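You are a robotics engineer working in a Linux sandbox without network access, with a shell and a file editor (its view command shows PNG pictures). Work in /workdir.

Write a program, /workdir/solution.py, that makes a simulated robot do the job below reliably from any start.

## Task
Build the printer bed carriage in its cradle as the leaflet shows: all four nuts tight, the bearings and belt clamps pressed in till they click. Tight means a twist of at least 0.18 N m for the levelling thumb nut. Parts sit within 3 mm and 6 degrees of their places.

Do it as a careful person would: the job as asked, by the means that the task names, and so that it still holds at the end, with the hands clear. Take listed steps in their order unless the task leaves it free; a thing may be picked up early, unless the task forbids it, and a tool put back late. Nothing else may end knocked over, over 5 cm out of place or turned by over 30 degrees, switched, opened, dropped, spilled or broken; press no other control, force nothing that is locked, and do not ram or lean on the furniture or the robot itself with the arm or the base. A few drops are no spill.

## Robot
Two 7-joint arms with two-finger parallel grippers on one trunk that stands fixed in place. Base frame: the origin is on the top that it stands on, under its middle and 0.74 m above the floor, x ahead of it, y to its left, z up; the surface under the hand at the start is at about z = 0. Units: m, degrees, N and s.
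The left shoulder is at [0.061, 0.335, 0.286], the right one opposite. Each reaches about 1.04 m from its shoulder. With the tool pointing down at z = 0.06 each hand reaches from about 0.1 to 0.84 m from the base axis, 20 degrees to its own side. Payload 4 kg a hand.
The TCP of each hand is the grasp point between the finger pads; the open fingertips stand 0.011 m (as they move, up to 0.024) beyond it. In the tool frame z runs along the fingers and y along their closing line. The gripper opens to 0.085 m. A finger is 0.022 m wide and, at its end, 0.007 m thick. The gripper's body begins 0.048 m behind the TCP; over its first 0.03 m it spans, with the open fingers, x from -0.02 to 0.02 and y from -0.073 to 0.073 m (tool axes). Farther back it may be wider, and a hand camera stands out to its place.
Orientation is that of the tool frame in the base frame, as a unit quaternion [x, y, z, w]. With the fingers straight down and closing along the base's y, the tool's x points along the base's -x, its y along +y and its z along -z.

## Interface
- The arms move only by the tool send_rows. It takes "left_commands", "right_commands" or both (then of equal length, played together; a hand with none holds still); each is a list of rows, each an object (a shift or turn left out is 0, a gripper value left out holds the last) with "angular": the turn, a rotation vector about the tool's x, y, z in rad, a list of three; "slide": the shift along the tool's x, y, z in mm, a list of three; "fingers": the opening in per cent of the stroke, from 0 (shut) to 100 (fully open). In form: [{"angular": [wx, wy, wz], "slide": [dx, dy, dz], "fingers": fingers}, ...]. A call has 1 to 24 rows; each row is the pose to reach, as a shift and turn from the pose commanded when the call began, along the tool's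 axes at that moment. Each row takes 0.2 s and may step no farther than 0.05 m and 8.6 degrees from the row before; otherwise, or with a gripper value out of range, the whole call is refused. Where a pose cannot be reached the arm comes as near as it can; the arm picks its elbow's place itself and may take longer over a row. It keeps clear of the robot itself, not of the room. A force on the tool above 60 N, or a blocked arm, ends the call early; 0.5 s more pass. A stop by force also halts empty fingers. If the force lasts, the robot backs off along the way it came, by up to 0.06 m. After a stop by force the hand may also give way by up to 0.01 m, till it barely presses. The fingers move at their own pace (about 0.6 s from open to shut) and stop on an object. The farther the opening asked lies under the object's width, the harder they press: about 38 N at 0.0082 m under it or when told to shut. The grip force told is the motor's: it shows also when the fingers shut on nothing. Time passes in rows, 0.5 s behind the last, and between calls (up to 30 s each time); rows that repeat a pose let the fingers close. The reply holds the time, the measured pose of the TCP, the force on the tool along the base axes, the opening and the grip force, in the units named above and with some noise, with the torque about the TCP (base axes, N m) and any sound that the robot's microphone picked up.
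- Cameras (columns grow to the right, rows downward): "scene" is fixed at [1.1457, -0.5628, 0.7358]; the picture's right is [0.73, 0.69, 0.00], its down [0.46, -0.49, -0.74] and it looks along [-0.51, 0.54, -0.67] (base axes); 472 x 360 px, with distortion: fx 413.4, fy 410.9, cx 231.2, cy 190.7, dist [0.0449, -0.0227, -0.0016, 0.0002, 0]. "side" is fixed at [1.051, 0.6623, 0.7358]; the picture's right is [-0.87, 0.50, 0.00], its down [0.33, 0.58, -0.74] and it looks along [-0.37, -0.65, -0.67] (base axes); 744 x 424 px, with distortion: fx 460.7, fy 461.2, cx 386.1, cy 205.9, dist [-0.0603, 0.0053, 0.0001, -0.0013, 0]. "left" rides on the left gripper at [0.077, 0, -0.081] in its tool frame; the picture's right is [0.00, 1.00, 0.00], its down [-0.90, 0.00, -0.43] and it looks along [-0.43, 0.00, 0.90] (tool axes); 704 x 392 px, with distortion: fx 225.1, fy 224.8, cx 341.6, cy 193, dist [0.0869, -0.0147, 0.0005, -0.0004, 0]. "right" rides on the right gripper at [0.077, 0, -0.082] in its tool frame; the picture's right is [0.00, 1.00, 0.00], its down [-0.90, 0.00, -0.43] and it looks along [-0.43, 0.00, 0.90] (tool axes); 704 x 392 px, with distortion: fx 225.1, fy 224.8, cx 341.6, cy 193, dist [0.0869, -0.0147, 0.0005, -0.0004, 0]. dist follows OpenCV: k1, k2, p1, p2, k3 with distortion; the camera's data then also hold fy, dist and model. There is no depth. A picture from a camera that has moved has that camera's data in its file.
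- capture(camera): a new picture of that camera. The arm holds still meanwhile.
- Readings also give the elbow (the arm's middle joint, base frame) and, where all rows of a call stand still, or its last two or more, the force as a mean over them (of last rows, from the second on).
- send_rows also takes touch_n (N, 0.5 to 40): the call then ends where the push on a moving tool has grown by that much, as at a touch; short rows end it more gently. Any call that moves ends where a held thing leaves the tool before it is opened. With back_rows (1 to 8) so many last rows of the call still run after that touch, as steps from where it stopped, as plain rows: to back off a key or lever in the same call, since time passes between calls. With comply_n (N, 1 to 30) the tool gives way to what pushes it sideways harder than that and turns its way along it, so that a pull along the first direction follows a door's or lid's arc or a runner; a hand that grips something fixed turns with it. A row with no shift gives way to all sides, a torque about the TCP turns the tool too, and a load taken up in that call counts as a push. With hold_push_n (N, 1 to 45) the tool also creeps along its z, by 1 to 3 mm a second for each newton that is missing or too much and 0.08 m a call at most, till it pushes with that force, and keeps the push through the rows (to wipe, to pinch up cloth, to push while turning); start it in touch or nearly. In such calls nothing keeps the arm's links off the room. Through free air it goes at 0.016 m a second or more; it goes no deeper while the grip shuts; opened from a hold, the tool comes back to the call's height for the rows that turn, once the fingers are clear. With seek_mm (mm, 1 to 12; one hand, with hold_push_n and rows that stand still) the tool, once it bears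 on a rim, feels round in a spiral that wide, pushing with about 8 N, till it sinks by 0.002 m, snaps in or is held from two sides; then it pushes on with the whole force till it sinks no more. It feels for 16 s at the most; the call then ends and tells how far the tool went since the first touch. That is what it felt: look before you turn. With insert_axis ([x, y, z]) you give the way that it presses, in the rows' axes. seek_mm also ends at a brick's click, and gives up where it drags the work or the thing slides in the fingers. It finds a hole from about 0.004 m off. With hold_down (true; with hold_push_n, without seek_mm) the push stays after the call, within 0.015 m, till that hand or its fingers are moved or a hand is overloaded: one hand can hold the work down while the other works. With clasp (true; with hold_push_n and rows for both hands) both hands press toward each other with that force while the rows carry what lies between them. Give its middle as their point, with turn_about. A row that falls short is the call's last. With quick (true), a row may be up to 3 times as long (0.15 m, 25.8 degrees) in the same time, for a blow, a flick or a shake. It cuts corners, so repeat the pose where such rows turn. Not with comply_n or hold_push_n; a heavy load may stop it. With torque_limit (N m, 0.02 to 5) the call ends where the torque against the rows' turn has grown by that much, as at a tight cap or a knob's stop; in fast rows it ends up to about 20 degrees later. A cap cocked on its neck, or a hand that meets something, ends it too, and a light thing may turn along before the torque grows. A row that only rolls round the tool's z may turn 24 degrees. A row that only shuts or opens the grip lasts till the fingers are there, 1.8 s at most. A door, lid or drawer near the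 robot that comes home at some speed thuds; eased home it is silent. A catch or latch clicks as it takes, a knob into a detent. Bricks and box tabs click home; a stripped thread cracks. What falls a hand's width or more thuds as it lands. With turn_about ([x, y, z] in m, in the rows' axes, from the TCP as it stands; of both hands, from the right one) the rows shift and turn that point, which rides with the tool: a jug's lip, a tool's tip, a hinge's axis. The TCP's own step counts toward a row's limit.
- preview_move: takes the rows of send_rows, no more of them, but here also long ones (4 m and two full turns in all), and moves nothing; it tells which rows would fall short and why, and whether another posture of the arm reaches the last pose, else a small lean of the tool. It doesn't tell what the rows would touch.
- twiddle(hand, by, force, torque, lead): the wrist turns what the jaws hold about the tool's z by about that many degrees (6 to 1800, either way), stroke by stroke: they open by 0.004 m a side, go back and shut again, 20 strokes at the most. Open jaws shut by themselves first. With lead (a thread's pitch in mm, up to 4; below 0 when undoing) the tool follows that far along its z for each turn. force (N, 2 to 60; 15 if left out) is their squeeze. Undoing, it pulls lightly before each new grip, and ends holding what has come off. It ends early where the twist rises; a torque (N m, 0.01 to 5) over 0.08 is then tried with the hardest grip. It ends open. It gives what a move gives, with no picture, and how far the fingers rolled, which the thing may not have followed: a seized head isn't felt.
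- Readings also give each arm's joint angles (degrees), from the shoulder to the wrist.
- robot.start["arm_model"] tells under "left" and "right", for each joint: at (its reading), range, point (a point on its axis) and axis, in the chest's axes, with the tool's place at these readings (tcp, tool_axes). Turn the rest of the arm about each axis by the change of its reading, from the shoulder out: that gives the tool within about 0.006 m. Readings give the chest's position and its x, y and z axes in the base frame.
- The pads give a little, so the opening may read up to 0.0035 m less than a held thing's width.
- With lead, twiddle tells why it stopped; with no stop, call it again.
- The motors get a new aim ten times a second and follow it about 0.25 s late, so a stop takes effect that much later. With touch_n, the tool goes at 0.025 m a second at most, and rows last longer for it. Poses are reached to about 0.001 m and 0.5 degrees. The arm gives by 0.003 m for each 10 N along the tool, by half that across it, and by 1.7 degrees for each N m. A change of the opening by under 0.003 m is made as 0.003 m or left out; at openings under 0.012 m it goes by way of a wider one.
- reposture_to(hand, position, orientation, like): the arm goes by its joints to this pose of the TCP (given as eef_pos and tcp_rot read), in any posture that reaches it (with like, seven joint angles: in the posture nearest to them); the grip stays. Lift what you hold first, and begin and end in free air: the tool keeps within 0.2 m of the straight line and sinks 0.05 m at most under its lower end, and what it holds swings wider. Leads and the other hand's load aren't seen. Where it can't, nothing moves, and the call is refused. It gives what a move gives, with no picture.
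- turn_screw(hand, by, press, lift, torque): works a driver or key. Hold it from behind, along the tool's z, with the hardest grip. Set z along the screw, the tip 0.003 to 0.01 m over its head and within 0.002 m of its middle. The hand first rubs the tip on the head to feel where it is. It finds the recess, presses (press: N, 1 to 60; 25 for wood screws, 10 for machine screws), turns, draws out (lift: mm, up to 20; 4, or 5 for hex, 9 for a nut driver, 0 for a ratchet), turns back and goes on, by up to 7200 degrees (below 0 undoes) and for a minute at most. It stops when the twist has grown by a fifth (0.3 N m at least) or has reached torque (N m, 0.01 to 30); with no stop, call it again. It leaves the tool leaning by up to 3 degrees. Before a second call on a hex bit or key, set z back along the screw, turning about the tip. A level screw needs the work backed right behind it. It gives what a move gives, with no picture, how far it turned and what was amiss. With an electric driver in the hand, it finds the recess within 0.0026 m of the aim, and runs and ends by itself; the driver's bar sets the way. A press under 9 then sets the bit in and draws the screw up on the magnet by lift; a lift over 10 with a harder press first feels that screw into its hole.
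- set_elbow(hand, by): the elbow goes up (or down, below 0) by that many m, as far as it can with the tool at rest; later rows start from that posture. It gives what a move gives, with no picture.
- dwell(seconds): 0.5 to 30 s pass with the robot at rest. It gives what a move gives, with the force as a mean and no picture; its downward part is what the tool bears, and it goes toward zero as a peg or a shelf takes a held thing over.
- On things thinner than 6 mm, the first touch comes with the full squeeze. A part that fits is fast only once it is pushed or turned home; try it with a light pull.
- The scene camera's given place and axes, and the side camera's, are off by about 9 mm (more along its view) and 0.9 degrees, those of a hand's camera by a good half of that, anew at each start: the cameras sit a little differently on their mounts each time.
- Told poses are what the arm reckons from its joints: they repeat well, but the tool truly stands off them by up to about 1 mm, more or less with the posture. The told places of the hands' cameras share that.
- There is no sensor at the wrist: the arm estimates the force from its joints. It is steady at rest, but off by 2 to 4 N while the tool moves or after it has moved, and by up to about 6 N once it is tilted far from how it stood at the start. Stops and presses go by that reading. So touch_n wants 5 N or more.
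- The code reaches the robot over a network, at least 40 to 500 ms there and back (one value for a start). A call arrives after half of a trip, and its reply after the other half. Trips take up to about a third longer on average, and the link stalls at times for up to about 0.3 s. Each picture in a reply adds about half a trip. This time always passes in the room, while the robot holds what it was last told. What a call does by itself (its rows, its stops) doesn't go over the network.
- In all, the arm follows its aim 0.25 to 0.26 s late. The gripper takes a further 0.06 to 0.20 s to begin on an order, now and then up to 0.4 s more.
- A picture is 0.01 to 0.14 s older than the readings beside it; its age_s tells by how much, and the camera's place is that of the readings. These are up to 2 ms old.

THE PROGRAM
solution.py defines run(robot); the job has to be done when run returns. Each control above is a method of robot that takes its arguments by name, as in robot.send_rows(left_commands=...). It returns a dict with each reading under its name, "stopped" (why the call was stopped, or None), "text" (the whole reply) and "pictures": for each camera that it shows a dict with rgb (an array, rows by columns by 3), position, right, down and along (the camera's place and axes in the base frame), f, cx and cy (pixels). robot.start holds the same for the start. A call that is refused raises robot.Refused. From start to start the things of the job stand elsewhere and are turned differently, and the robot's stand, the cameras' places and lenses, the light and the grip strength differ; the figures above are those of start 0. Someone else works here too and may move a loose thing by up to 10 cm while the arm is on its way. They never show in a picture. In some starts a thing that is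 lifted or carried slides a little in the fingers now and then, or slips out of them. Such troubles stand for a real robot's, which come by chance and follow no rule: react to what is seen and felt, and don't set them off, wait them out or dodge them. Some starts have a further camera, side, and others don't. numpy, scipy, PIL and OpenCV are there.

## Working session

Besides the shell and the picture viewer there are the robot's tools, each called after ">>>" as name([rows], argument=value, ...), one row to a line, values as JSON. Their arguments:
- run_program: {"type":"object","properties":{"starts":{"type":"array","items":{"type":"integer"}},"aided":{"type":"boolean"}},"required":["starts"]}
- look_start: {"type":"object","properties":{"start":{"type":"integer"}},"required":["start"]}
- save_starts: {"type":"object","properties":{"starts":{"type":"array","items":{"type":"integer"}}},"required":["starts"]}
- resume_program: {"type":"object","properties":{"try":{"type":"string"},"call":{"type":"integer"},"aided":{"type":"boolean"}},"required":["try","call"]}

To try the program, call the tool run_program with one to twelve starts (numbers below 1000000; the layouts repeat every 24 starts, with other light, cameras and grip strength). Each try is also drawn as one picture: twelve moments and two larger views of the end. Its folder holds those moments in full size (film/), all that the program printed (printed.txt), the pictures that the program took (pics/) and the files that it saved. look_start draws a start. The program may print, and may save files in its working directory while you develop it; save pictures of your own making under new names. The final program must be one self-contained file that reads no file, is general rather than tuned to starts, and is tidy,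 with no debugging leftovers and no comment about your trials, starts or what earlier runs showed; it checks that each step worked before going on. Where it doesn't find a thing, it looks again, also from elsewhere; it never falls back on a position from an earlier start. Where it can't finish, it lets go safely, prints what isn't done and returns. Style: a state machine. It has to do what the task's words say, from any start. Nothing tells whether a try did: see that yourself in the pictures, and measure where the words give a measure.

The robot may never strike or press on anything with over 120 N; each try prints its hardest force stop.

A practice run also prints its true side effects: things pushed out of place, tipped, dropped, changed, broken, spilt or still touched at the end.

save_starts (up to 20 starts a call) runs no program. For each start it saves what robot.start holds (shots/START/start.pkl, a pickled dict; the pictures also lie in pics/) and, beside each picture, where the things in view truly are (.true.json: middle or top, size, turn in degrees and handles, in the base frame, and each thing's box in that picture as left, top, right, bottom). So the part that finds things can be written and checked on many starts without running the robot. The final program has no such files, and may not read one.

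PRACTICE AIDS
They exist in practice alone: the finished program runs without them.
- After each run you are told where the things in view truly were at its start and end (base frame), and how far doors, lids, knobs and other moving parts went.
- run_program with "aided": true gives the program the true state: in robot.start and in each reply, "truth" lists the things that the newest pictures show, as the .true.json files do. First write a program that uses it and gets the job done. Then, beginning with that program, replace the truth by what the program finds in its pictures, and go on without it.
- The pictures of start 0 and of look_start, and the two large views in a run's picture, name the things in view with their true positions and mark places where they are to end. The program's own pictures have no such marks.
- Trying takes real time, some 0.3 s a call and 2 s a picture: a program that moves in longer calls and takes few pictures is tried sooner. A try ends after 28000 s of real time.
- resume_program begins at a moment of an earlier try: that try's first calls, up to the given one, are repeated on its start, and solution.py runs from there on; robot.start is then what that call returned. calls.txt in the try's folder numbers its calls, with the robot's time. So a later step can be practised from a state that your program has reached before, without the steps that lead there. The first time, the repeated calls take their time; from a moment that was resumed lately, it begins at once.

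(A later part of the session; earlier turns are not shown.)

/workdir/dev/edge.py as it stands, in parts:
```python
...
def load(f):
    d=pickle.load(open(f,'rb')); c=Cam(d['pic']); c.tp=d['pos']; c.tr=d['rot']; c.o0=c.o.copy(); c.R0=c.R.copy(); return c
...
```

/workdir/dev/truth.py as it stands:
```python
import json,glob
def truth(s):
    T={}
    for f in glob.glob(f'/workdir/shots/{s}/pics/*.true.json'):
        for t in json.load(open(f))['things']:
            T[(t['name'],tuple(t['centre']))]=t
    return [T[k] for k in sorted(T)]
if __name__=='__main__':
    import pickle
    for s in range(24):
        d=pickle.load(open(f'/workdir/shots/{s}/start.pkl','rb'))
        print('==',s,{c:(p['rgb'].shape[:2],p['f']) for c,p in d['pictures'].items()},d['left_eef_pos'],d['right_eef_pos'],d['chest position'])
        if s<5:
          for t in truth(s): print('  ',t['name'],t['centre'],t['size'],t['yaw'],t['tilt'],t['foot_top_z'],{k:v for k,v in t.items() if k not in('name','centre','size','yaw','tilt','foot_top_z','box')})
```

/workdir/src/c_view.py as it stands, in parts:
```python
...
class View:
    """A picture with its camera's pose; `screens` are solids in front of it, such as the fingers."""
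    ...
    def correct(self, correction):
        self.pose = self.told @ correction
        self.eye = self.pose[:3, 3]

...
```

>>> run_program(starts=[0,7])

```text
start 0: the program ran to its end; ended at 90 s after 41 calls; force stops 0; side effects: none; picture: runs/007_start0/film.png
truly, at the start (base frame, m): heated bed middle [0.745, -0.249, 0.017], turned 92.0 degrees; levelling spring middle [0.621, -0.111, 0.01], turned -41.0 degrees; levelling spring middle [0.575, 0.116, 0.01], turned -86.0 degrees; levelling spring middle [0.595, -0.251, 0.01], turned 16.0 degrees; levelling spring middle [0.542, -0.29, 0.01], turned -25.0 degrees; carriage plate middle [0.687, 0.358, 0.009], turned 1.0 degrees; levelling thumb nut middle [0.493, 0.234, 0.007], turned 101.0 degrees; levelling thumb nut middle [0.474, 0.076, 0.007], turned 55.0 degrees; levelling thumb nut middle [0.498, 0.39, 0.007], turned -35.0 degrees; levelling thumb nut middle [0.517, 0.164, 0.007], turned 167.0 degrees; linear bearing middle [0.472, -0.034, 0.008], turned 153.0 degrees; belt clamp middle [0.839, 0.19, 0.008], turned 72.0 degrees; linear bearing middle [0.491, -0.374, 0.008], turned 101.0 degrees; belt clamp middle [0.565, -0.025, 0.008], turned -10.0 degrees; leaflet middle [0.288, 0.066, 0.133], turned 91.0 degrees; bearing rest middle [0.505, -0.145, 0.006], turned 90.0 degrees
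truly, at the end (base frame, m): heated bed middle [0.745, -0.249, 0.017], turned 92.0 degrees; levelling spring middle [0.621, -0.111, 0.01], turned -41.0 degrees; levelling spring middle [0.575, 0.116, 0.01], turned -86.0 degrees; levelling spring middle [0.595, -0.251, 0.01], turned 16.0 degrees; levelling spring middle [0.542, -0.29, 0.01], turned -25.0 degrees; carriage plate middle [0.687, 0.358, 0.009], turned 1.0 degrees; levelling thumb nut middle [0.493, 0.234, 0.007], turned 101.0 degrees; levelling thumb nut middle [0.474, 0.076, 0.007], turned 55.0 degrees; levelling thumb nut middle [0.498, 0.39, 0.007], turned -35.0 degrees; levelling thumb nut middle [0.517, 0.164, 0.007], turned 167.0 degrees; linear bearing middle [0.472, -0.034, 0.008], turned 153.0 degrees; belt clamp middle [0.839, 0.19, 0.008], turned 72.0 degrees; linear bearing middle [0.491, -0.374, 0.008], turned 101.0 degrees; belt clamp middle [0.565, -0.025, 0.008], turned -10.0 degrees; bearing rest middle [0.505, -0.145, 0.006], turned 90.0 degrees; small stock carton middle [0.26, 0.47, 0.045], turned 90.0 degrees
calib [-2.81  1.21  5.05 -0.61  0.27 -0.12  1.49  1.16  0.55 -0.04] 0.9956709956709957 0.20958169570834476
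left [-4. 29.  0. 87. -3. 41.  6.] 47.8 True
left [-27.   7. -11. 121. -19.  34.  46.] 51.1 True
calib [ 0.81 -2.53  1.28  0.15  0.52 -0.69  0.24 -0.91  1.03 -0.34] 0.9901960784313726 0.2616923797280363
right [  4.  31. -12.  85.  16.  44. -22.] 86.3 True
right [  9.   7. -12. 121.  17.  32. -33.] 89.5 True

start 7: the program ran to its end; ended at 69 s after 27 calls; force stops 0; side effects: none; picture: runs/007_start7/film.png
truly, at the start (base frame, m): heated bed middle [0.331, -0.945, 0.017], turned 129.0 degrees; levelling spring middle [0.084, -0.903, 0.01], turned -117.0 degrees; levelling spring middle [0.061, -0.565, 0.01], turned 77.0 degrees; levelling spring middle [0.265, -0.744, 0.01], turned -19.0 degrees; levelling spring middle [0.173, -0.743, 0.01], turned 169.0 degrees; carriage plate middle [0.335, -0.322, 0.009], turned -99.0 degrees; levelling thumb nut middle [0.186, -0.375, 0.007], turned -93.0 degrees; levelling thumb nut middle [0.121, -0.219, 0.007], turned -25.0 degrees; levelling thumb nut middle [0.259, -0.153, 0.007], turned 145.0 degrees; levelling thumb nut middle [0.151, -0.104, 0.007], turned -162.0 degrees; linear bearing middle [0.292, -0.685, 0.017], turned 111.0 degrees; belt clamp middle [0.411, -0.572, 0.008], turned 1.0 degrees; linear bearing middle [0.165, -0.868, 0.008], turned -108.0 degrees; belt clamp middle [0.11, -0.47, 0.008], turned -84.0 degrees; bearing rest middle [0.105, -0.795, 0.006], turned 90.0 degrees; leaflet middle [-0.09, -0.696, 0.133], turned 86.0 degrees
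truly, at the end (base frame, m): heated bed middle [0.331, -0.945, 0.017], turned 129.0 degrees; levelling spring middle [0.084, -0.903, 0.01], turned -117.0 degrees; levelling spring middle [0.061, -0.565, 0.01], turned 77.0 degrees; levelling spring middle [0.265, -0.744, 0.01], turned -19.0 degrees; levelling spring middle [0.173, -0.743, 0.01], turned 169.0 degrees; carriage plate middle [0.335, -0.322, 0.009], turned -99.0 degrees; levelling thumb nut middle [0.186, -0.375, 0.007], turned -93.0 degrees; levelling thumb nut middle [0.121, -0.219, 0.007], turned -25.0 degrees; levelling thumb nut middle [0.259, -0.153, 0.007], turned 145.0 degrees; levelling thumb nut middle [0.151, -0.104, 0.007], turned -162.0 degrees; linear bearing middle [0.292, -0.685, 0.017], turned 111.0 degrees; belt clamp middle [0.411, -0.572, 0.008], turned 1.0 degrees; linear bearing middle [0.165, -0.868, 0.008], turned -108.0 degrees; belt clamp middle [0.11, -0.47, 0.008], turned -84.0 degrees; bearing rest middle [0.105, -0.795, 0.006], turned 90.0 degrees; leaflet middle [-0.09, -0.696, 0.133], turned 86.0 degrees
calib [-0.86 -5.43 -6.17  0.49 -0.35 -0.09 -2.23 -2.88  0.42 -0.28] 0.926829268292683 0.1881212552316494
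right [ 11.  -5.  -1. 126.   2.  51. -13.] 48.2 True
right [ 17. -13.  -7. 134.  -3.  66.  -8.] 51.8 True
right [-82.  38.  -0.  71. -24.  69.  90.] 64.0 True
right [-103.   39.    1.   70.  -23.   78.  110.] 68.3 True
```

>>> run_program(starts=[1,5,6,9,10,12,15,19,21,22], aided=true)

```text
start 1: the program ran to its end; ended at 102 s after 44 calls; force stops 0; side effects: none; picture: runs/008_start1/film.png
truly, at the start (base frame, m): heated bed middle [0.749, -0.397, 0.017], turned -1.0 degrees; levelling spring middle [0.525, -0.349, 0.01], turned 124.0 degrees; levelling spring middle [0.624, -0.308, 0.01], turned 102.0 degrees; levelling spring middle [0.449, -0.33, 0.01], turned 16.0 degrees; levelling spring middle [0.732, -0.532, 0.01], turned -65.0 degrees; carriage plate middle [0.819, 0.166, 0.009], turned 90.0 degrees; levelling thumb nut middle [0.604, -0.142, 0.007], turned 63.0 degrees; levelling thumb nut middle [0.689, 0.094, 0.007], turned -45.0 degrees; levelling thumb nut middle [0.56, -0.047, 0.007], turned 29.0 degrees; levelling thumb nut middle [0.691, 0.344, 0.007], turned 138.0 degrees; linear bearing middle [0.54, -0.119, 0.008], turned 161.0 degrees; belt clamp middle [0.47, -0.15, 0.008], turned 128.0 degrees; linear bearing middle [0.689, -0.142, 0.018], turned 142.0 degrees; belt clamp middle [0.676, 0.174, 0.008], turned -43.0 degrees; bearing rest middle [0.555, -0.295, 0.006], turned 90.0 degrees; leaflet middle [0.334, -0.075, 0.133], turned 90.0 degrees
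truly, at the end (base frame, m): heated bed middle [0.749, -0.397, 0.017], turned -1.0 degrees; levelling spring middle [0.525, -0.349, 0.01], turned 124.0 degrees; levelling spring middle [0.624, -0.308, 0.01], turned 102.0 degrees; levelling spring middle [0.449, -0.33, 0.01], turned 16.0 degrees; levelling spring middle [0.732, -0.532, 0.01], turned -65.0 degrees; carriage plate middle [0.819, 0.166, 0.009], turned 90.0 degrees; levelling thumb nut middle [0.604, -0.142, 0.007], turned 63.0 degrees; levelling thumb nut middle [0.689, 0.094, 0.007], turned -45.0 degrees; levelling thumb nut middle [0.56, -0.047, 0.007], turned 29.0 degrees; levelling thumb nut middle [0.691, 0.344, 0.007], turned 138.0 degrees; linear bearing middle [0.54, -0.119, 0.008], turned 161.0 degrees; belt clamp middle [0.47, -0.15, 0.008], turned 128.0 degrees; linear bearing middle [0.689, -0.142, 0.018], turned 142.0 degrees; belt clamp middle [0.676, 0.174, 0.008], turned -43.0 degrees; bearing rest middle [0.555, -0.295, 0.006], turned 90.0 degrees; small stock carton middle [0.31, 0.56, 0.045], turned 87.0 degrees
calib [-0.64  2.72 -3.85 -0.64  0.18  0.59 -0.15  1.11 -0.04 -0.31] 0.9804822043628014 0.15714196298044228
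left [ 12.  37.   0.  73.   6.  48. -14.] 53.6 True
left [ 21.  12.   3. 114.  12.  33. -27.] 57.0 True
calib [ 0.97  6.47  2.37  0.08 -0.37  0.18 -1.23  3.51 -0.26 -0.33] 0.9749727965179543 0.15903692192509242
right [-6. 35. -0. 77. -3. 46.  7.] 98.2 True
right [-11.  10.  -3. 117.  -5.  31.  12.] 101.6 True

start 5: the program ran to its end; ended at 105 s after 43 calls; force stops 0; side effects: none; picture: runs/008_start5/film.png
truly, at the start (base frame, m): heated bed middle [0.764, -0.263, 0.017], turned -15.0 degrees; levelling spring middle [0.55, -0.013, 0.01], turned -81.0 degrees; levelling spring middle [0.567, -0.18, 0.01], turned -28.0 degrees; levelling spring middle [0.616, -0.18, 0.01], turned 70.0 degrees; levelling spring middle [0.684, -0.433, 0.01], turned 9.0 degrees; carriage plate middle [0.72, 0.32, 0.009], turned 92.0 degrees; levelling thumb nut middle [0.587, 0.336, 0.007], turned 155.0 degrees; levelling thumb nut middle [0.555, 0.054, 0.007], turned 14.0 degrees; levelling thumb nut middle [0.448, 0.226, 0.007], turned -4.0 degrees; levelling thumb nut middle [0.483, 0.281, 0.007], turned -93.0 degrees; linear bearing middle [0.743, -0.013, 0.018], turned -173.0 degrees; belt clamp middle [0.642, 0.177, 0.008], turned 166.0 degrees; linear bearing middle [0.527, -0.31, 0.008], turned -178.0 degrees; belt clamp middle [0.725, 0.133, 0.008], turned 168.0 degrees; leaflet middle [0.39, -0.072, 0.133], turned 89.0 degrees; bearing rest middle [0.555, -0.245, 0.006], turned 90.0 degrees
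truly, at the end (base frame, m): heated bed middle [0.764, -0.263, 0.017], turned -15.0 degrees; levelling spring middle [0.55, -0.013, 0.01], turned -81.0 degrees; levelling spring middle [0.567, -0.18, 0.01], turned -28.0 degrees; levelling spring middle [0.616, -0.18, 0.01], turned 70.0 degrees; levelling spring middle [0.684, -0.433, 0.01], turned 9.0 degrees; carriage plate middle [0.72, 0.32, 0.009], turned 92.0 degrees; levelling thumb nut middle [0.587, 0.336, 0.007], turned 155.0 degrees; levelling thumb nut middle [0.555, 0.054, 0.007], turned 14.0 degrees; levelling thumb nut middle [0.448, 0.226, 0.007], turned -4.0 degrees; levelling thumb nut middle [0.483, 0.281, 0.007], turned -93.0 degrees; linear bearing middle [0.743, -0.013, 0.018], turned -173.0 degrees; belt clamp middle [0.642, 0.177, 0.008], turned 166.0 degrees; linear bearing middle [0.527, -0.31, 0.008], turned -178.0 degrees; belt clamp middle [0.725, 0.133, 0.008], turned 168.0 degrees; bearing rest middle [0.555, -0.245, 0.006], turned 90.0 degrees; small stock carton middle [0.31, 0.61, 0.045], turned 87.0 degrees
calib [ -0.73  -0.58 -14.94   0.05   0.2   -0.51  -0.64  -0.56   0.24   0.09] 0.994026284348865 0.12110518650824165
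left [ 6. 36.  0. 76.  3. 46. -7.] 55.1 True
left [ 12.  11.   2. 116.   7.  32. -16.] 58.7 True
calib [-3.92  4.96 -0.45 -0.42 -0.31  0.06  4.34  3.77 -0.19  0.  ] 0.9933774834437086 0.13660181489319265
right [-1. 35. -1. 76.  1. 46. -0.] 100.8 True
right [ -2.  10.  -2. 117.   1.  31.  -0.] 104.4 True

start 6: the program ran to its end; ended at 101 s after 42 calls; force stops 0; side effects: none; picture: runs/008_start6/film.png
truly, at the start (base frame, m): heated bed middle [0.709, -0.235, 0.017], turned -74.0 degrees; levelling spring middle [0.527, -0.005, 0.01], turned -104.0 degrees; levelling spring middle [0.541, -0.344, 0.01], turned -17.0 degrees; levelling spring middle [0.562, -0.13, 0.01], turned 104.0 degrees; levelling spring middle [0.826, 0.019, 0.01], turned -42.0 degrees; carriage plate middle [0.663, 0.359, 0.009], turned 67.0 degrees; levelling thumb nut middle [0.53, 0.185, 0.007], turned -73.0 degrees; levelling thumb nut middle [0.771, 0.171, 0.007], turned -45.0 degrees; levelling thumb nut middle [0.441, 0.43, 0.007], turned -106.0 degrees; levelling thumb nut middle [0.485, 0.115, 0.007], turned -118.0 degrees; linear bearing middle [0.679, 0.035, 0.018], turned -116.0 degrees; belt clamp middle [0.476, 0.217, 0.008], turned 8.0 degrees; linear bearing middle [0.477, -0.025, 0.008], turned -168.0 degrees; belt clamp middle [0.515, 0.347, 0.008], turned 4.0 degrees; leaflet middle [0.303, 0.006, 0.133], turned 88.0 degrees; bearing rest middle [0.505, -0.195, 0.006], turned 90.0 degrees
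truly, at the end (base frame, m): heated bed middle [0.709, -0.235, 0.017], turned -74.0 degrees; levelling spring middle [0.527, -0.005, 0.01], turned -104.0 degrees; levelling spring middle [0.541, -0.344, 0.01], turned -17.0 degrees; levelling spring middle [0.562, -0.13, 0.01], turned 104.0 degrees; levelling spring middle [0.826, 0.019, 0.01], turned -42.0 degrees; carriage plate middle [0.663, 0.359, 0.009], turned 67.0 degrees; levelling thumb nut middle [0.53, 0.185, 0.007], turned -73.0 degrees; levelling thumb nut middle [0.771, 0.171, 0.007], turned -45.0 degrees; levelling thumb nut middle [0.441, 0.43, 0.007], turned -106.0 degrees; levelling thumb nut middle [0.485, 0.115, 0.007], turned -118.0 degrees; linear bearing middle [0.679, 0.035, 0.018], turned -116.0 degrees; belt clamp middle [0.476, 0.217, 0.008], turned 8.0 degrees; linear bearing middle [0.477, -0.025, 0.008], turned -168.0 degrees; belt clamp middle [0.515, 0.347, 0.008], turned 4.0 degrees; bearing rest middle [0.505, -0.195, 0.006], turned 90.0 degrees; small stock carton middle [0.26, 0.66, 0.045], turned 87.0 degrees
calib [-2.43 -0.72 -3.38  0.49  0.76 -0.25 -0.27 -1.03  0.79 -0.07] 0.9747995418098511 0.12394194772221798
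left [ 1. 28. -0. 89.  1. 40. -2.] 52.7 True
left [ 19.   4.   8. 123.  16.  33. -38.] 56.3 True
calib [-2.54 -3.82 12.83 -0.07  0.25 -0.62 -0.84 -0.43  0.79 -0.32] 0.9864300626304802 0.1911733106835958
right [ -2.  30. -12.  86.  13.  42. -16.] 97.5 True
right [ 14.   7.  -4. 121.  22.  36. -49.] 101.1 True

start 9: the program ran to its end; ended at 113 s after 43 calls; force stops 0; side effects: none; picture: runs/008_start9/film.png
truly, at the start (base frame, m): heated bed middle [0.783, -0.279, 0.017], turned 11.0 degrees; levelling spring middle [0.726, -0.131, 0.01], turned -30.0 degrees; levelling spring middle [0.575, -0.079, 0.01], turned 13.0 degrees; levelling spring middle [0.494, -0.008, 0.01], turned 163.0 degrees; levelling spring middle [0.493, 0.151, 0.01], turned -23.0 degrees; carriage plate middle [0.744, 0.405, 0.009], turned -81.0 degrees; levelling thumb nut middle [0.582, 0.226, 0.007], turned -171.0 degrees; levelling thumb nut middle [0.562, 0.003, 0.007], turned -155.0 degrees; levelling thumb nut middle [0.663, 0.551, 0.007], turned -91.0 degrees; levelling thumb nut middle [0.534, 0.344, 0.007], turned 169.0 degrees; linear bearing middle [0.877, -0.111, 0.008], turned -34.0 degrees; belt clamp middle [0.663, 0.211, 0.008], turned -45.0 degrees; linear bearing middle [0.522, 0.204, 0.008], turned 128.0 degrees; belt clamp middle [0.712, 0.26, 0.008], turned -108.0 degrees; leaflet middle [0.351, 0.0, 0.133], turned 91.0 degrees; small stock carton middle [0.31, 0.47, 0.045], turned 90.0 degrees
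truly, at the end (base frame, m): heated bed middle [0.783, -0.279, 0.017], turned 11.0 degrees; levelling spring middle [0.726, -0.131, 0.01], turned -30.0 degrees; levelling spring middle [0.575, -0.079, 0.01], turned 13.0 degrees; levelling spring middle [0.494, -0.008, 0.01], turned 163.0 degrees; levelling spring middle [0.493, 0.151, 0.01], turned -23.0 degrees; carriage plate middle [0.744, 0.405, 0.009], turned -81.0 degrees; levelling thumb nut middle [0.582, 0.226, 0.007], turned -171.0 degrees; levelling thumb nut middle [0.562, 0.003, 0.007], turned -155.0 degrees; levelling thumb nut middle [0.663, 0.551, 0.007], turned -91.0 degrees; levelling thumb nut middle [0.534, 0.344, 0.007], turned 169.0 degrees; linear bearing middle [0.877, -0.111, 0.008], turned -34.0 degrees; belt clamp middle [0.663, 0.211, 0.008], turned -45.0 degrees; linear bearing middle [0.522, 0.204, 0.008], turned 128.0 degrees; belt clamp middle [0.712, 0.26, 0.008], turned -108.0 degrees; bearing rest middle [0.555, -0.145, 0.006], turned 90.0 degrees; leaflet middle [0.351, 0.0, 0.133], turned 91.0 degrees
calib [ 3.98 -0.54 -1.06  0.38  0.33  0.17 -1.33 -1.93 -0.07 -0.29] 0.9745293466223699 0.15289623202334482
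left [-4. 36.  0. 76. -2. 46.  6.] 55.3 True
left [ -9.  10.  -2. 117.  -4.  31.  10.] 59.3 True
calib [-0.99 -0.97  5.15 -0.15  0.4   0.67 -0.85  0.1  -0.16 -0.11] 0.9945828819068255 0.11611669356312129
right [ 10.  37.  -0.  74.   5.  48. -13.] 108.6 True
right [ 19.  12.   2. 114.  12.  33. -26.] 112.7 True

start 10: the program ran to its end; ended at 115 s after 45 calls; force stops 0; side effects: none; picture: runs/008_start10/film.png
truly, at the start (base frame, m): heated bed middle [0.74, -0.341, 0.017], turned -1.0 degrees; levelling spring middle [0.521, -0.108, 0.01], turned -70.0 degrees; levelling spring middle [0.439, -0.116, 0.01], turned 74.0 degrees; levelling spring middle [0.803, -0.19, 0.01], turned 105.0 degrees; levelling spring middle [0.518, -0.454, 0.01], turned -6.0 degrees; carriage plate middle [0.73, 0.262, 0.009], turned -56.0 degrees; levelling thumb nut middle [0.548, 0.15, 0.007], turned -7.0 degrees; levelling thumb nut middle [0.663, 0.095, 0.007], turned -60.0 degrees; levelling thumb nut middle [0.477, 0.36, 0.007], turned -108.0 degrees; levelling thumb nut middle [0.54, 0.328, 0.007], turned -6.0 degrees; linear bearing middle [0.744, -0.056, 0.018], turned 82.0 degrees; belt clamp middle [0.438, 0.041, 0.008], turned 122.0 degrees; linear bearing middle [0.49, -0.204, 0.008], turned -16.0 degrees; belt clamp middle [0.749, 0.094, 0.008], turned -64.0 degrees; bearing rest middle [0.505, -0.295, 0.006], turned 90.0 degrees; leaflet middle [0.294, -0.149, 0.133], turned 89.0 degrees
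truly, at the end (base frame, m): heated bed middle [0.74, -0.341, 0.017], turned -1.0 degrees; levelling spring middle [0.521, -0.108, 0.01], turned -70.0 degrees; levelling spring middle [0.439, -0.116, 0.01], turned 74.0 degrees; levelling spring middle [0.803, -0.19, 0.01], turned 105.0 degrees; levelling spring middle [0.518, -0.454, 0.01], turned -6.0 degrees; carriage plate middle [0.73, 0.262, 0.009], turned -56.0 degrees; levelling thumb nut middle [0.548, 0.15, 0.007], turned -7.0 degrees; levelling thumb nut middle [0.663, 0.095, 0.007], turned -60.0 degrees; levelling thumb nut middle [0.477, 0.36, 0.007], turned -108.0 degrees; levelling thumb nut middle [0.54, 0.328, 0.007], turned -6.0 degrees; linear bearing middle [0.744, -0.056, 0.018], turned 82.0 degrees; belt clamp middle [0.438, 0.041, 0.008], turned 122.0 degrees; linear bearing middle [0.49, -0.204, 0.008], turned -16.0 degrees; belt clamp middle [0.749, 0.094, 0.008], turned -64.0 degrees; bearing rest middle [0.505, -0.295, 0.006], turned 90.0 degrees; small stock carton middle [0.26, 0.56, 0.045], turned 87.0 degrees
calib [ 1.12  0.47 -0.74  0.07 -0.23 -0.34  0.17  0.57 -0.05 -0.17] 0.9715909090909091 0.11181665909989799
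left [ 13.  30.   1.  85.   7.  43. -17.] 59.3 True
left [ 24.   6.   2. 121.  14.  33. -32.] 63.4 True
calib [-0.52 -3.04 -9.78  0.25  0.12 -0.01 -0.5  -1.4  -0.45 -0.2 ] 0.9837209302325581 0.11262558548875289
right [-6. 29. -0. 87. -3. 41.  8.] 110.5 True
right [-29.   7. -12. 121. -19.  35.  47.] 114.6 True

start 12: the program ran to its end; ended at 104 s after 41 calls; force stops 0; side effects: none; picture: runs/008_start12/film.png
truly, at the start (base frame, m): heated bed middle [0.746, -0.2, 0.017], turned 102.0 degrees; levelling spring middle [0.573, -0.002, 0.01], turned -172.0 degrees; levelling spring middle [0.742, -0.054, 0.01], turned 41.0 degrees; levelling spring middle [0.706, -0.36, 0.01], turned -116.0 degrees; levelling spring middle [0.564, -0.21, 0.01], turned -167.0 degrees; carriage plate middle [0.735, 0.473, 0.009], turned -96.0 degrees; levelling thumb nut middle [0.752, 0.315, 0.007], turned -80.0 degrees; levelling thumb nut middle [0.488, 0.301, 0.007], turned -163.0 degrees; levelling thumb nut middle [0.53, 0.501, 0.007], turned -85.0 degrees; levelling thumb nut middle [0.637, 0.305, 0.007], turned -130.0 degrees; linear bearing middle [0.566, 0.033, 0.008], turned -171.0 degrees; belt clamp middle [0.57, 0.198, 0.008], turned 27.0 degrees; linear bearing middle [0.639, 0.1, 0.018], turned 100.0 degrees; belt clamp middle [0.466, 0.428, 0.008], turned -71.0 degrees; leaflet middle [0.312, 0.07, 0.133], turned 90.0 degrees; bearing rest middle [0.505, -0.095, 0.006], turned 90.0 degrees
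truly, at the end (base frame, m): heated bed middle [0.746, -0.2, 0.017], turned 102.0 degrees; levelling spring middle [0.573, -0.002, 0.01], turned -172.0 degrees; levelling spring middle [0.742, -0.054, 0.01], turned 41.0 degrees; levelling spring middle [0.706, -0.36, 0.01], turned -116.0 degrees; levelling spring middle [0.564, -0.21, 0.01], turned -167.0 degrees; carriage plate middle [0.735, 0.473, 0.009], turned -96.0 degrees; levelling thumb nut middle [0.752, 0.315, 0.007], turned -80.0 degrees; levelling thumb nut middle [0.488, 0.301, 0.007], turned -163.0 degrees; levelling thumb nut middle [0.53, 0.501, 0.007], turned -85.0 degrees; levelling thumb nut middle [0.637, 0.305, 0.007], turned -130.0 degrees; linear bearing middle [0.566, 0.033, 0.008], turned -171.0 degrees; belt clamp middle [0.57, 0.198, 0.008], turned 27.0 degrees; linear bearing middle [0.639, 0.1, 0.018], turned 100.0 degrees; belt clamp middle [0.466, 0.428, 0.008], turned -71.0 degrees; bearing rest middle [0.505, -0.095, 0.006], turned 90.0 degrees; small stock carton middle [0.26, 0.52, 0.045], turned 90.0 degrees
calib [-2.76 -0.8  -4.76  0.44  0.83 -1.51 -0.19 -1.46  1.62 -0.13] 0.9851428571428571 0.11563552271881102
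left [-11.  29.   0.  87.  -6.  42.  15.] 51.8 True
left [-20.   4.  -3. 124. -13.  31.  28.] 55.7 True
calib [-2.72 -2.02  1.48 -0.09  0.64 -0.3   0.25 -0.91  0.69 -0.15] 0.9944382647385984 0.15319291987999378
right [ 17.  32.   0.  82.   9.  44. -23.] 99.2 True
right [ 30.   8.   2. 118.  17.  34. -40.] 103.1 True

start 15: the program ran to its end; ended at 104 s after 43 calls; force stops 0; side effects: none; picture: runs/008_start15/film.png
truly, at the start (base frame, m): heated bed middle [0.77, -0.295, 0.017], turned -95.0 degrees; levelling spring middle [0.671, -0.123, 0.01], turned 154.0 degrees; levelling spring middle [0.543, -0.009, 0.01], turned 32.0 degrees; levelling spring middle [0.59, -0.253, 0.01], turned -103.0 degrees; levelling spring middle [0.745, -0.136, 0.01], turned 127.0 degrees; carriage plate middle [0.721, 0.254, 0.009], turned 106.0 degrees; levelling thumb nut middle [0.454, -0.081, 0.007], turned -130.0 degrees; levelling thumb nut middle [0.657, 0.413, 0.007], turned -152.0 degrees; levelling thumb nut middle [0.568, 0.12, 0.007], turned -119.0 degrees; levelling thumb nut middle [0.502, 0.28, 0.007], turned -34.0 degrees; linear bearing middle [0.547, -0.309, 0.008], turned -37.0 degrees; belt clamp middle [0.436, 0.265, 0.008], turned 1.0 degrees; linear bearing middle [0.716, 0.03, 0.018], turned 66.0 degrees; belt clamp middle [0.477, 0.068, 0.008], turned -114.0 degrees; leaflet middle [0.302, 0.003, 0.133], turned 91.0 degrees; bearing rest middle [0.505, -0.195, 0.006], turned 90.0 degrees
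truly, at the end (base frame, m): heated bed middle [0.77, -0.295, 0.017], turned -95.0 degrees; levelling spring middle [0.671, -0.123, 0.01], turned 154.0 degrees; levelling spring middle [0.543, -0.009, 0.01], turned 32.0 degrees; levelling spring middle [0.59, -0.253, 0.01], turned -103.0 degrees; levelling spring middle [0.745, -0.136, 0.01], turned 127.0 degrees; carriage plate middle [0.721, 0.254, 0.009], turned 106.0 degrees; levelling thumb nut middle [0.454, -0.081, 0.007], turned -130.0 degrees; levelling thumb nut middle [0.657, 0.413, 0.007], turned -152.0 degrees; levelling thumb nut middle [0.568, 0.12, 0.007], turned -119.0 degrees; levelling thumb nut middle [0.502, 0.28, 0.007], turned -34.0 degrees; linear bearing middle [0.547, -0.309, 0.008], turned -37.0 degrees; belt clamp middle [0.436, 0.265, 0.008], turned 1.0 degrees; linear bearing middle [0.726, -0.032, 0.018], turned 67.0 degrees; belt clamp middle [0.477, 0.068, 0.008], turned -114.0 degrees; bearing rest middle [0.505, -0.195, 0.006], turned 90.0 degrees; small stock carton middle [0.26, 0.66, 0.045], turned 87.0 degrees
calib [ 1.92 -7.91 -8.18  0.39  0.35 -0.14 -4.18 -2.31  0.16  0.01] 0.9895712630359212 0.10011208205880606
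left [ 1. 29.  0. 87.  1. 41. -2.] 53.9 True
left [ 19.   5.   9. 123.  16.  33. -37.] 57.7 True
calib [ 0.17 -2.37 -0.13 -0.3   0.01  0.11  0.52 -0.44 -0.64 -0.15] 0.9912280701754386 0.09742041981304113
right [ -2.  30. -12.  87.  13.  42. -15.] 99.7 True
right [ 15.   6.  -4. 121.  22.  37. -50.] 103.4 True

start 19: the program ran to its end; ended at 97 s after 45 calls; force stops 0; side effects: none; picture: runs/008_start19/film.png
truly, at the start (base frame, m): heated bed middle [0.769, -0.35, 0.017], turned 93.0 degrees; levelling spring middle [0.564, -0.415, 0.01], turned 103.0 degrees; levelling spring middle [0.543, -0.192, 0.01], turned -149.0 degrees; levelling spring middle [0.573, -0.272, 0.01], turned 75.0 degrees; levelling spring middle [0.665, -0.511, 0.01], turned 165.0 degrees; carriage plate middle [0.747, 0.144, 0.009], turned -11.0 degrees; levelling thumb nut middle [0.692, 0.324, 0.007], turned -121.0 degrees; levelling thumb nut middle [0.505, 0.263, 0.007], turned 42.0 degrees; levelling thumb nut middle [0.506, 0.117, 0.007], turned 84.0 degrees; levelling thumb nut middle [0.567, 0.047, 0.007], turned 78.0 degrees; linear bearing middle [0.52, -0.05, 0.008], turned -118.0 degrees; belt clamp middle [0.517, 0.174, 0.008], turned 36.0 degrees; linear bearing middle [0.596, -0.197, 0.017], turned 172.0 degrees; belt clamp middle [0.52, 0.06, 0.008], turned -44.0 degrees; bearing rest middle [0.505, -0.295, 0.006], turned 90.0 degrees; leaflet middle [0.303, 0.01, 0.133], turned 88.0 degrees
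truly, at the end (base frame, m): heated bed middle [0.769, -0.35, 0.017], turned 93.0 degrees; levelling spring middle [0.564, -0.415, 0.01], turned 103.0 degrees; levelling spring middle [0.543, -0.192, 0.01], turned -149.0 degrees; levelling spring middle [0.573, -0.272, 0.01], turned 75.0 degrees; levelling spring middle [0.665, -0.511, 0.01], turned 165.0 degrees; carriage plate middle [0.747, 0.144, 0.009], turned -11.0 degrees; levelling thumb nut middle [0.692, 0.324, 0.007], turned -121.0 degrees; levelling thumb nut middle [0.505, 0.263, 0.007], turned 42.0 degrees; levelling thumb nut middle [0.506, 0.117, 0.007], turned 84.0 degrees; levelling thumb nut middle [0.567, 0.047, 0.007], turned 78.0 degrees; linear bearing middle [0.52, -0.05, 0.008], turned -118.0 degrees; belt clamp middle [0.517, 0.174, 0.008], turned 36.0 degrees; linear bearing middle [0.596, -0.197, 0.017], turned 172.0 degrees; belt clamp middle [0.52, 0.06, 0.008], turned -44.0 degrees; bearing rest middle [0.505, -0.295, 0.006], turned 90.0 degrees; small stock carton middle [0.26, 0.56, 0.045], turned 87.0 degrees
calib [ 1.35 -0.87 -0.47 -0.25 -0.11 -0.26  0.58  1.3   0.19  0.11] 0.9910514541387024 0.18031737557804992
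left [ 13.  30.  -0.  85.   8.  43. -18.] 51.0 True
left [ 22.   6.   1. 121.  15.  32. -32.] 54.3 True
calib [ 1.27  0.1   7.76  0.17 -0.35  0.94 -0.16 -0.71 -1.2  -0.23] 0.9863301787592008 0.17992088349874988
right [-6. 29. -0. 88. -4. 41.  9.] 94.1 True
right [-29.   6. -11. 122. -19.  35.  47.] 97.3 True

start 21: the program ran to its end; ended at 103 s after 43 calls; force stops 0; side effects: none; picture: runs/008_start21/film.png
truly, at the start (base frame, m): heated bed middle [0.718, -0.383, 0.017], turned 85.0 degrees; levelling spring middle [0.443, -0.188, 0.01], turned 89.0 degrees; levelling spring middle [0.551, -0.105, 0.01], turned 173.0 degrees; levelling spring middle [0.711, -0.149, 0.01], turned -84.0 degrees; levelling spring middle [0.52, -0.287, 0.01], turned -127.0 degrees; carriage plate middle [0.761, 0.293, 0.009], turned 82.0 degrees; levelling thumb nut middle [0.612, 0.226, 0.007], turned 71.0 degrees; levelling thumb nut middle [0.507, 0.15, 0.007], turned 167.0 degrees; levelling thumb nut middle [0.631, 0.163, 0.007], turned 16.0 degrees; levelling thumb nut middle [0.711, 0.458, 0.007], turned 176.0 degrees; linear bearing middle [0.784, 0.046, 0.017], turned 70.0 degrees; belt clamp middle [0.616, 0.474, 0.008], turned 58.0 degrees; linear bearing middle [0.676, -0.226, 0.008], turned -81.0 degrees; belt clamp middle [0.629, 0.342, 0.008], turned 156.0 degrees; leaflet middle [0.319, 0.049, 0.133], turned 91.0 degrees; bearing rest middle [0.505, -0.195, 0.006], turned 90.0 degrees
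truly, at the end (base frame, m): heated bed middle [0.718, -0.383, 0.017], turned 85.0 degrees; levelling spring middle [0.443, -0.188, 0.01], turned 89.0 degrees; levelling spring middle [0.551, -0.105, 0.01], turned 173.0 degrees; levelling spring middle [0.711, -0.149, 0.01], turned -84.0 degrees; levelling spring middle [0.52, -0.287, 0.01], turned -127.0 degrees; carriage plate middle [0.761, 0.293, 0.009], turned 82.0 degrees; levelling thumb nut middle [0.612, 0.226, 0.007], turned 71.0 degrees; levelling thumb nut middle [0.507, 0.15, 0.007], turned 167.0 degrees; levelling thumb nut middle [0.631, 0.163, 0.007], turned 16.0 degrees; levelling thumb nut middle [0.711, 0.458, 0.007], turned 176.0 degrees; linear bearing middle [0.784, 0.046, 0.017], turned 70.0 degrees; belt clamp middle [0.616, 0.474, 0.008], turned 58.0 degrees; linear bearing middle [0.676, -0.226, 0.008], turned -81.0 degrees; belt clamp middle [0.629, 0.342, 0.008], turned 156.0 degrees; bearing rest middle [0.505, -0.195, 0.006], turned 90.0 degrees; small stock carton middle [0.26, 0.66, 0.045], turned 87.0 degrees
calib [ 3.35  2.74 -5.09  0.35 -0.41 -0.04 -0.86 -0.72 -0.26 -0.11] 0.9942857142857143 0.1699516717135096
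left [ 1. 29.  0. 87. -0. 41. -1.] 54.0 True
left [ 21.   5.  10. 123.  17.  33. -39.] 57.7 True
calib [-0.5   5.66  3.79  0.49 -0.1   1.48 -1.5   2.33 -0.92 -0.2 ] 0.9824175824175824 0.12112797746548339
right [ -2.  29. -12.  88.  13.  41. -16.] 99.2 True
right [ 15.   6.  -4. 121.  22.  36. -51.] 103.0 True

start 22: the program ran to its end; ended at 102 s after 42 calls; force stops 0; side effects: none; picture: runs/008_start22/film.png
truly, at the start (base frame, m): heated bed middle [0.711, -0.228, 0.017], turned 97.0 degrees; levelling spring middle [0.39, -0.013, 0.01], turned -36.0 degrees; levelling spring middle [0.532, -0.334, 0.01], turned -51.0 degrees; levelling spring middle [0.58, -0.307, 0.01], turned -62.0 degrees; levelling spring middle [0.389, 0.108, 0.01], turned 58.0 degrees; carriage plate middle [0.712, 0.354, 0.009], turned -85.0 degrees; levelling thumb nut middle [0.434, -0.016, 0.007], turned 87.0 degrees; levelling thumb nut middle [0.404, 0.342, 0.007], turned 58.0 degrees; levelling thumb nut middle [0.563, 0.196, 0.007], turned 40.0 degrees; levelling thumb nut middle [0.451, 0.127, 0.007], turned -177.0 degrees; linear bearing middle [0.58, -0.148, 0.008], turned -135.0 degrees; belt clamp middle [0.51, -0.026, 0.008], turned 35.0 degrees; linear bearing middle [0.382, -0.181, 0.012], turned 7.0 degrees; belt clamp middle [0.597, 0.4, 0.008], turned 5.0 degrees; bearing rest middle [0.436, -0.151, 0.006], turned 96.0 degrees; leaflet middle [0.244, -0.005, 0.133], turned 89.0 degrees
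truly, at the end (base frame, m): heated bed middle [0.711, -0.228, 0.017], turned 97.0 degrees; levelling spring middle [0.39, -0.013, 0.01], turned -36.0 degrees; levelling spring middle [0.532, -0.334, 0.01], turned -51.0 degrees; levelling spring middle [0.58, -0.307, 0.01], turned -62.0 degrees; levelling spring middle [0.389, 0.108, 0.01], turned 58.0 degrees; carriage plate middle [0.712, 0.354, 0.009], turned -85.0 degrees; levelling thumb nut middle [0.434, -0.016, 0.007], turned 87.0 degrees; levelling thumb nut middle [0.404, 0.342, 0.007], turned 58.0 degrees; levelling thumb nut middle [0.563, 0.196, 0.007], turned 40.0 degrees; levelling thumb nut middle [0.451, 0.127, 0.007], turned -177.0 degrees; linear bearing middle [0.58, -0.148, 0.008], turned -135.0 degrees; belt clamp middle [0.51, -0.026, 0.008], turned 35.0 degrees; linear bearing middle [0.382, -0.181, 0.012], turned 7.0 degrees; belt clamp middle [0.597, 0.4, 0.008], turned 5.0 degrees; bearing rest middle [0.436, -0.151, 0.006], turned 96.0 degrees; small stock carton middle [0.21, 0.66, 0.045], turned 87.0 degrees
calib [-3.66  4.56  1.37 -0.38  0.58 -1.41  1.44  1.69  1.58 -0.13] 0.9909194097616345 0.12767966150055368
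left [ 1. 22.  0. 99.  0. 36. -1.] 53.0 True
left [  2.   3.  -0. 121.   1.  41.  -3.] 56.4 True
calib [-5.71 -1.2   6.56 -0.29  0.12  0.28  3.25  2.97  0.41 -0.17] 0.9869565217391304 0.13968082819301536
right [ -0.  24. -10.  97.  11.  38. -15.] 98.7 True
right [ -1.   5. -12. 118.   6.  42. -14.] 102.0 True
```

```bash
cd /workdir && ls runs
```

```text
003_start7
004_start0
005_start0
006_start0
007_start0
007_start7
008_start1
008_start10
008_start12
008_start15
008_start19
008_start21
008_start22
008_start5
008_start6
008_start9
```

```bash
cd /workdir && cat > dev/load.py <<'E'
import glob,pickle,sys,time
exec(''.join(open(f).read()+'\n' for f in sorted(glob.glob('/workdir/src/*.py'))))
from truth import truth
np.set_printoptions(precision=3,suppress=True,linewidth=200)
def loadview(run,n):
    v=View.__new__(View); v.__dict__.update(pickle.load(open(f'/workdir/runs/{run}/view{n:03d}.pkl','rb'))); return v
def show(ims,cols=2,scale=1,out='/workdir/v/a.png'):
    ims=[np.asarray(i) for i in ims]
    ims=[(np.clip(i,0,1)*255).astype(np.uint8) if i.dtype!=np.uint8 else i for i in ims]
    ims=[np.dstack([i]*3) if i.ndim==2 else i for i in ims]
    ims=[cv2.resize(i,None,fx=scale,fy=scale,interpolation=cv2.INTER_AREA if scale<1 else cv2.INTER_CUBIC) for i in ims]
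    H=max(i.shape[0] for i in ims);W=max(i.shape[1] for i in ims)
    im=np.zeros((H*((len(ims)+cols-1)//cols),W*cols,3),np.uint8)
    for k,i in enumerate(ims): im[k//cols*H:k//cols*H+i.shape[0],k%cols*W:k%cols*W+i.shape[1]]=i
    cv2.imwrite(out,im[:,:,::-1])
SURVEYS={int(r.split('start')[1]):r.split('/')[-1] for r in sorted(glob.glob('/workdir/runs/00[78]_*'))}
def survey(s):
    info=pickle.load(open(f'/workdir/runs/{SURVEYS[s]}/info.pkl','rb'))
    for h,i in info.items():
        for k in('calib','survey'):
            i[k]=[loadview(SURVEYS[s],n) for n in i[k]]
            for v in i[k]: v.correct(i['correction'])
    return info
E
cd dev && python3 - <<'E'
from load import *
ims=[]
for s in (5,7,22):
    ims+=[v.raw for i in survey(s).values() for v in i['survey']]
show(ims,3,0.8)
E
```

```text
(no output)
```

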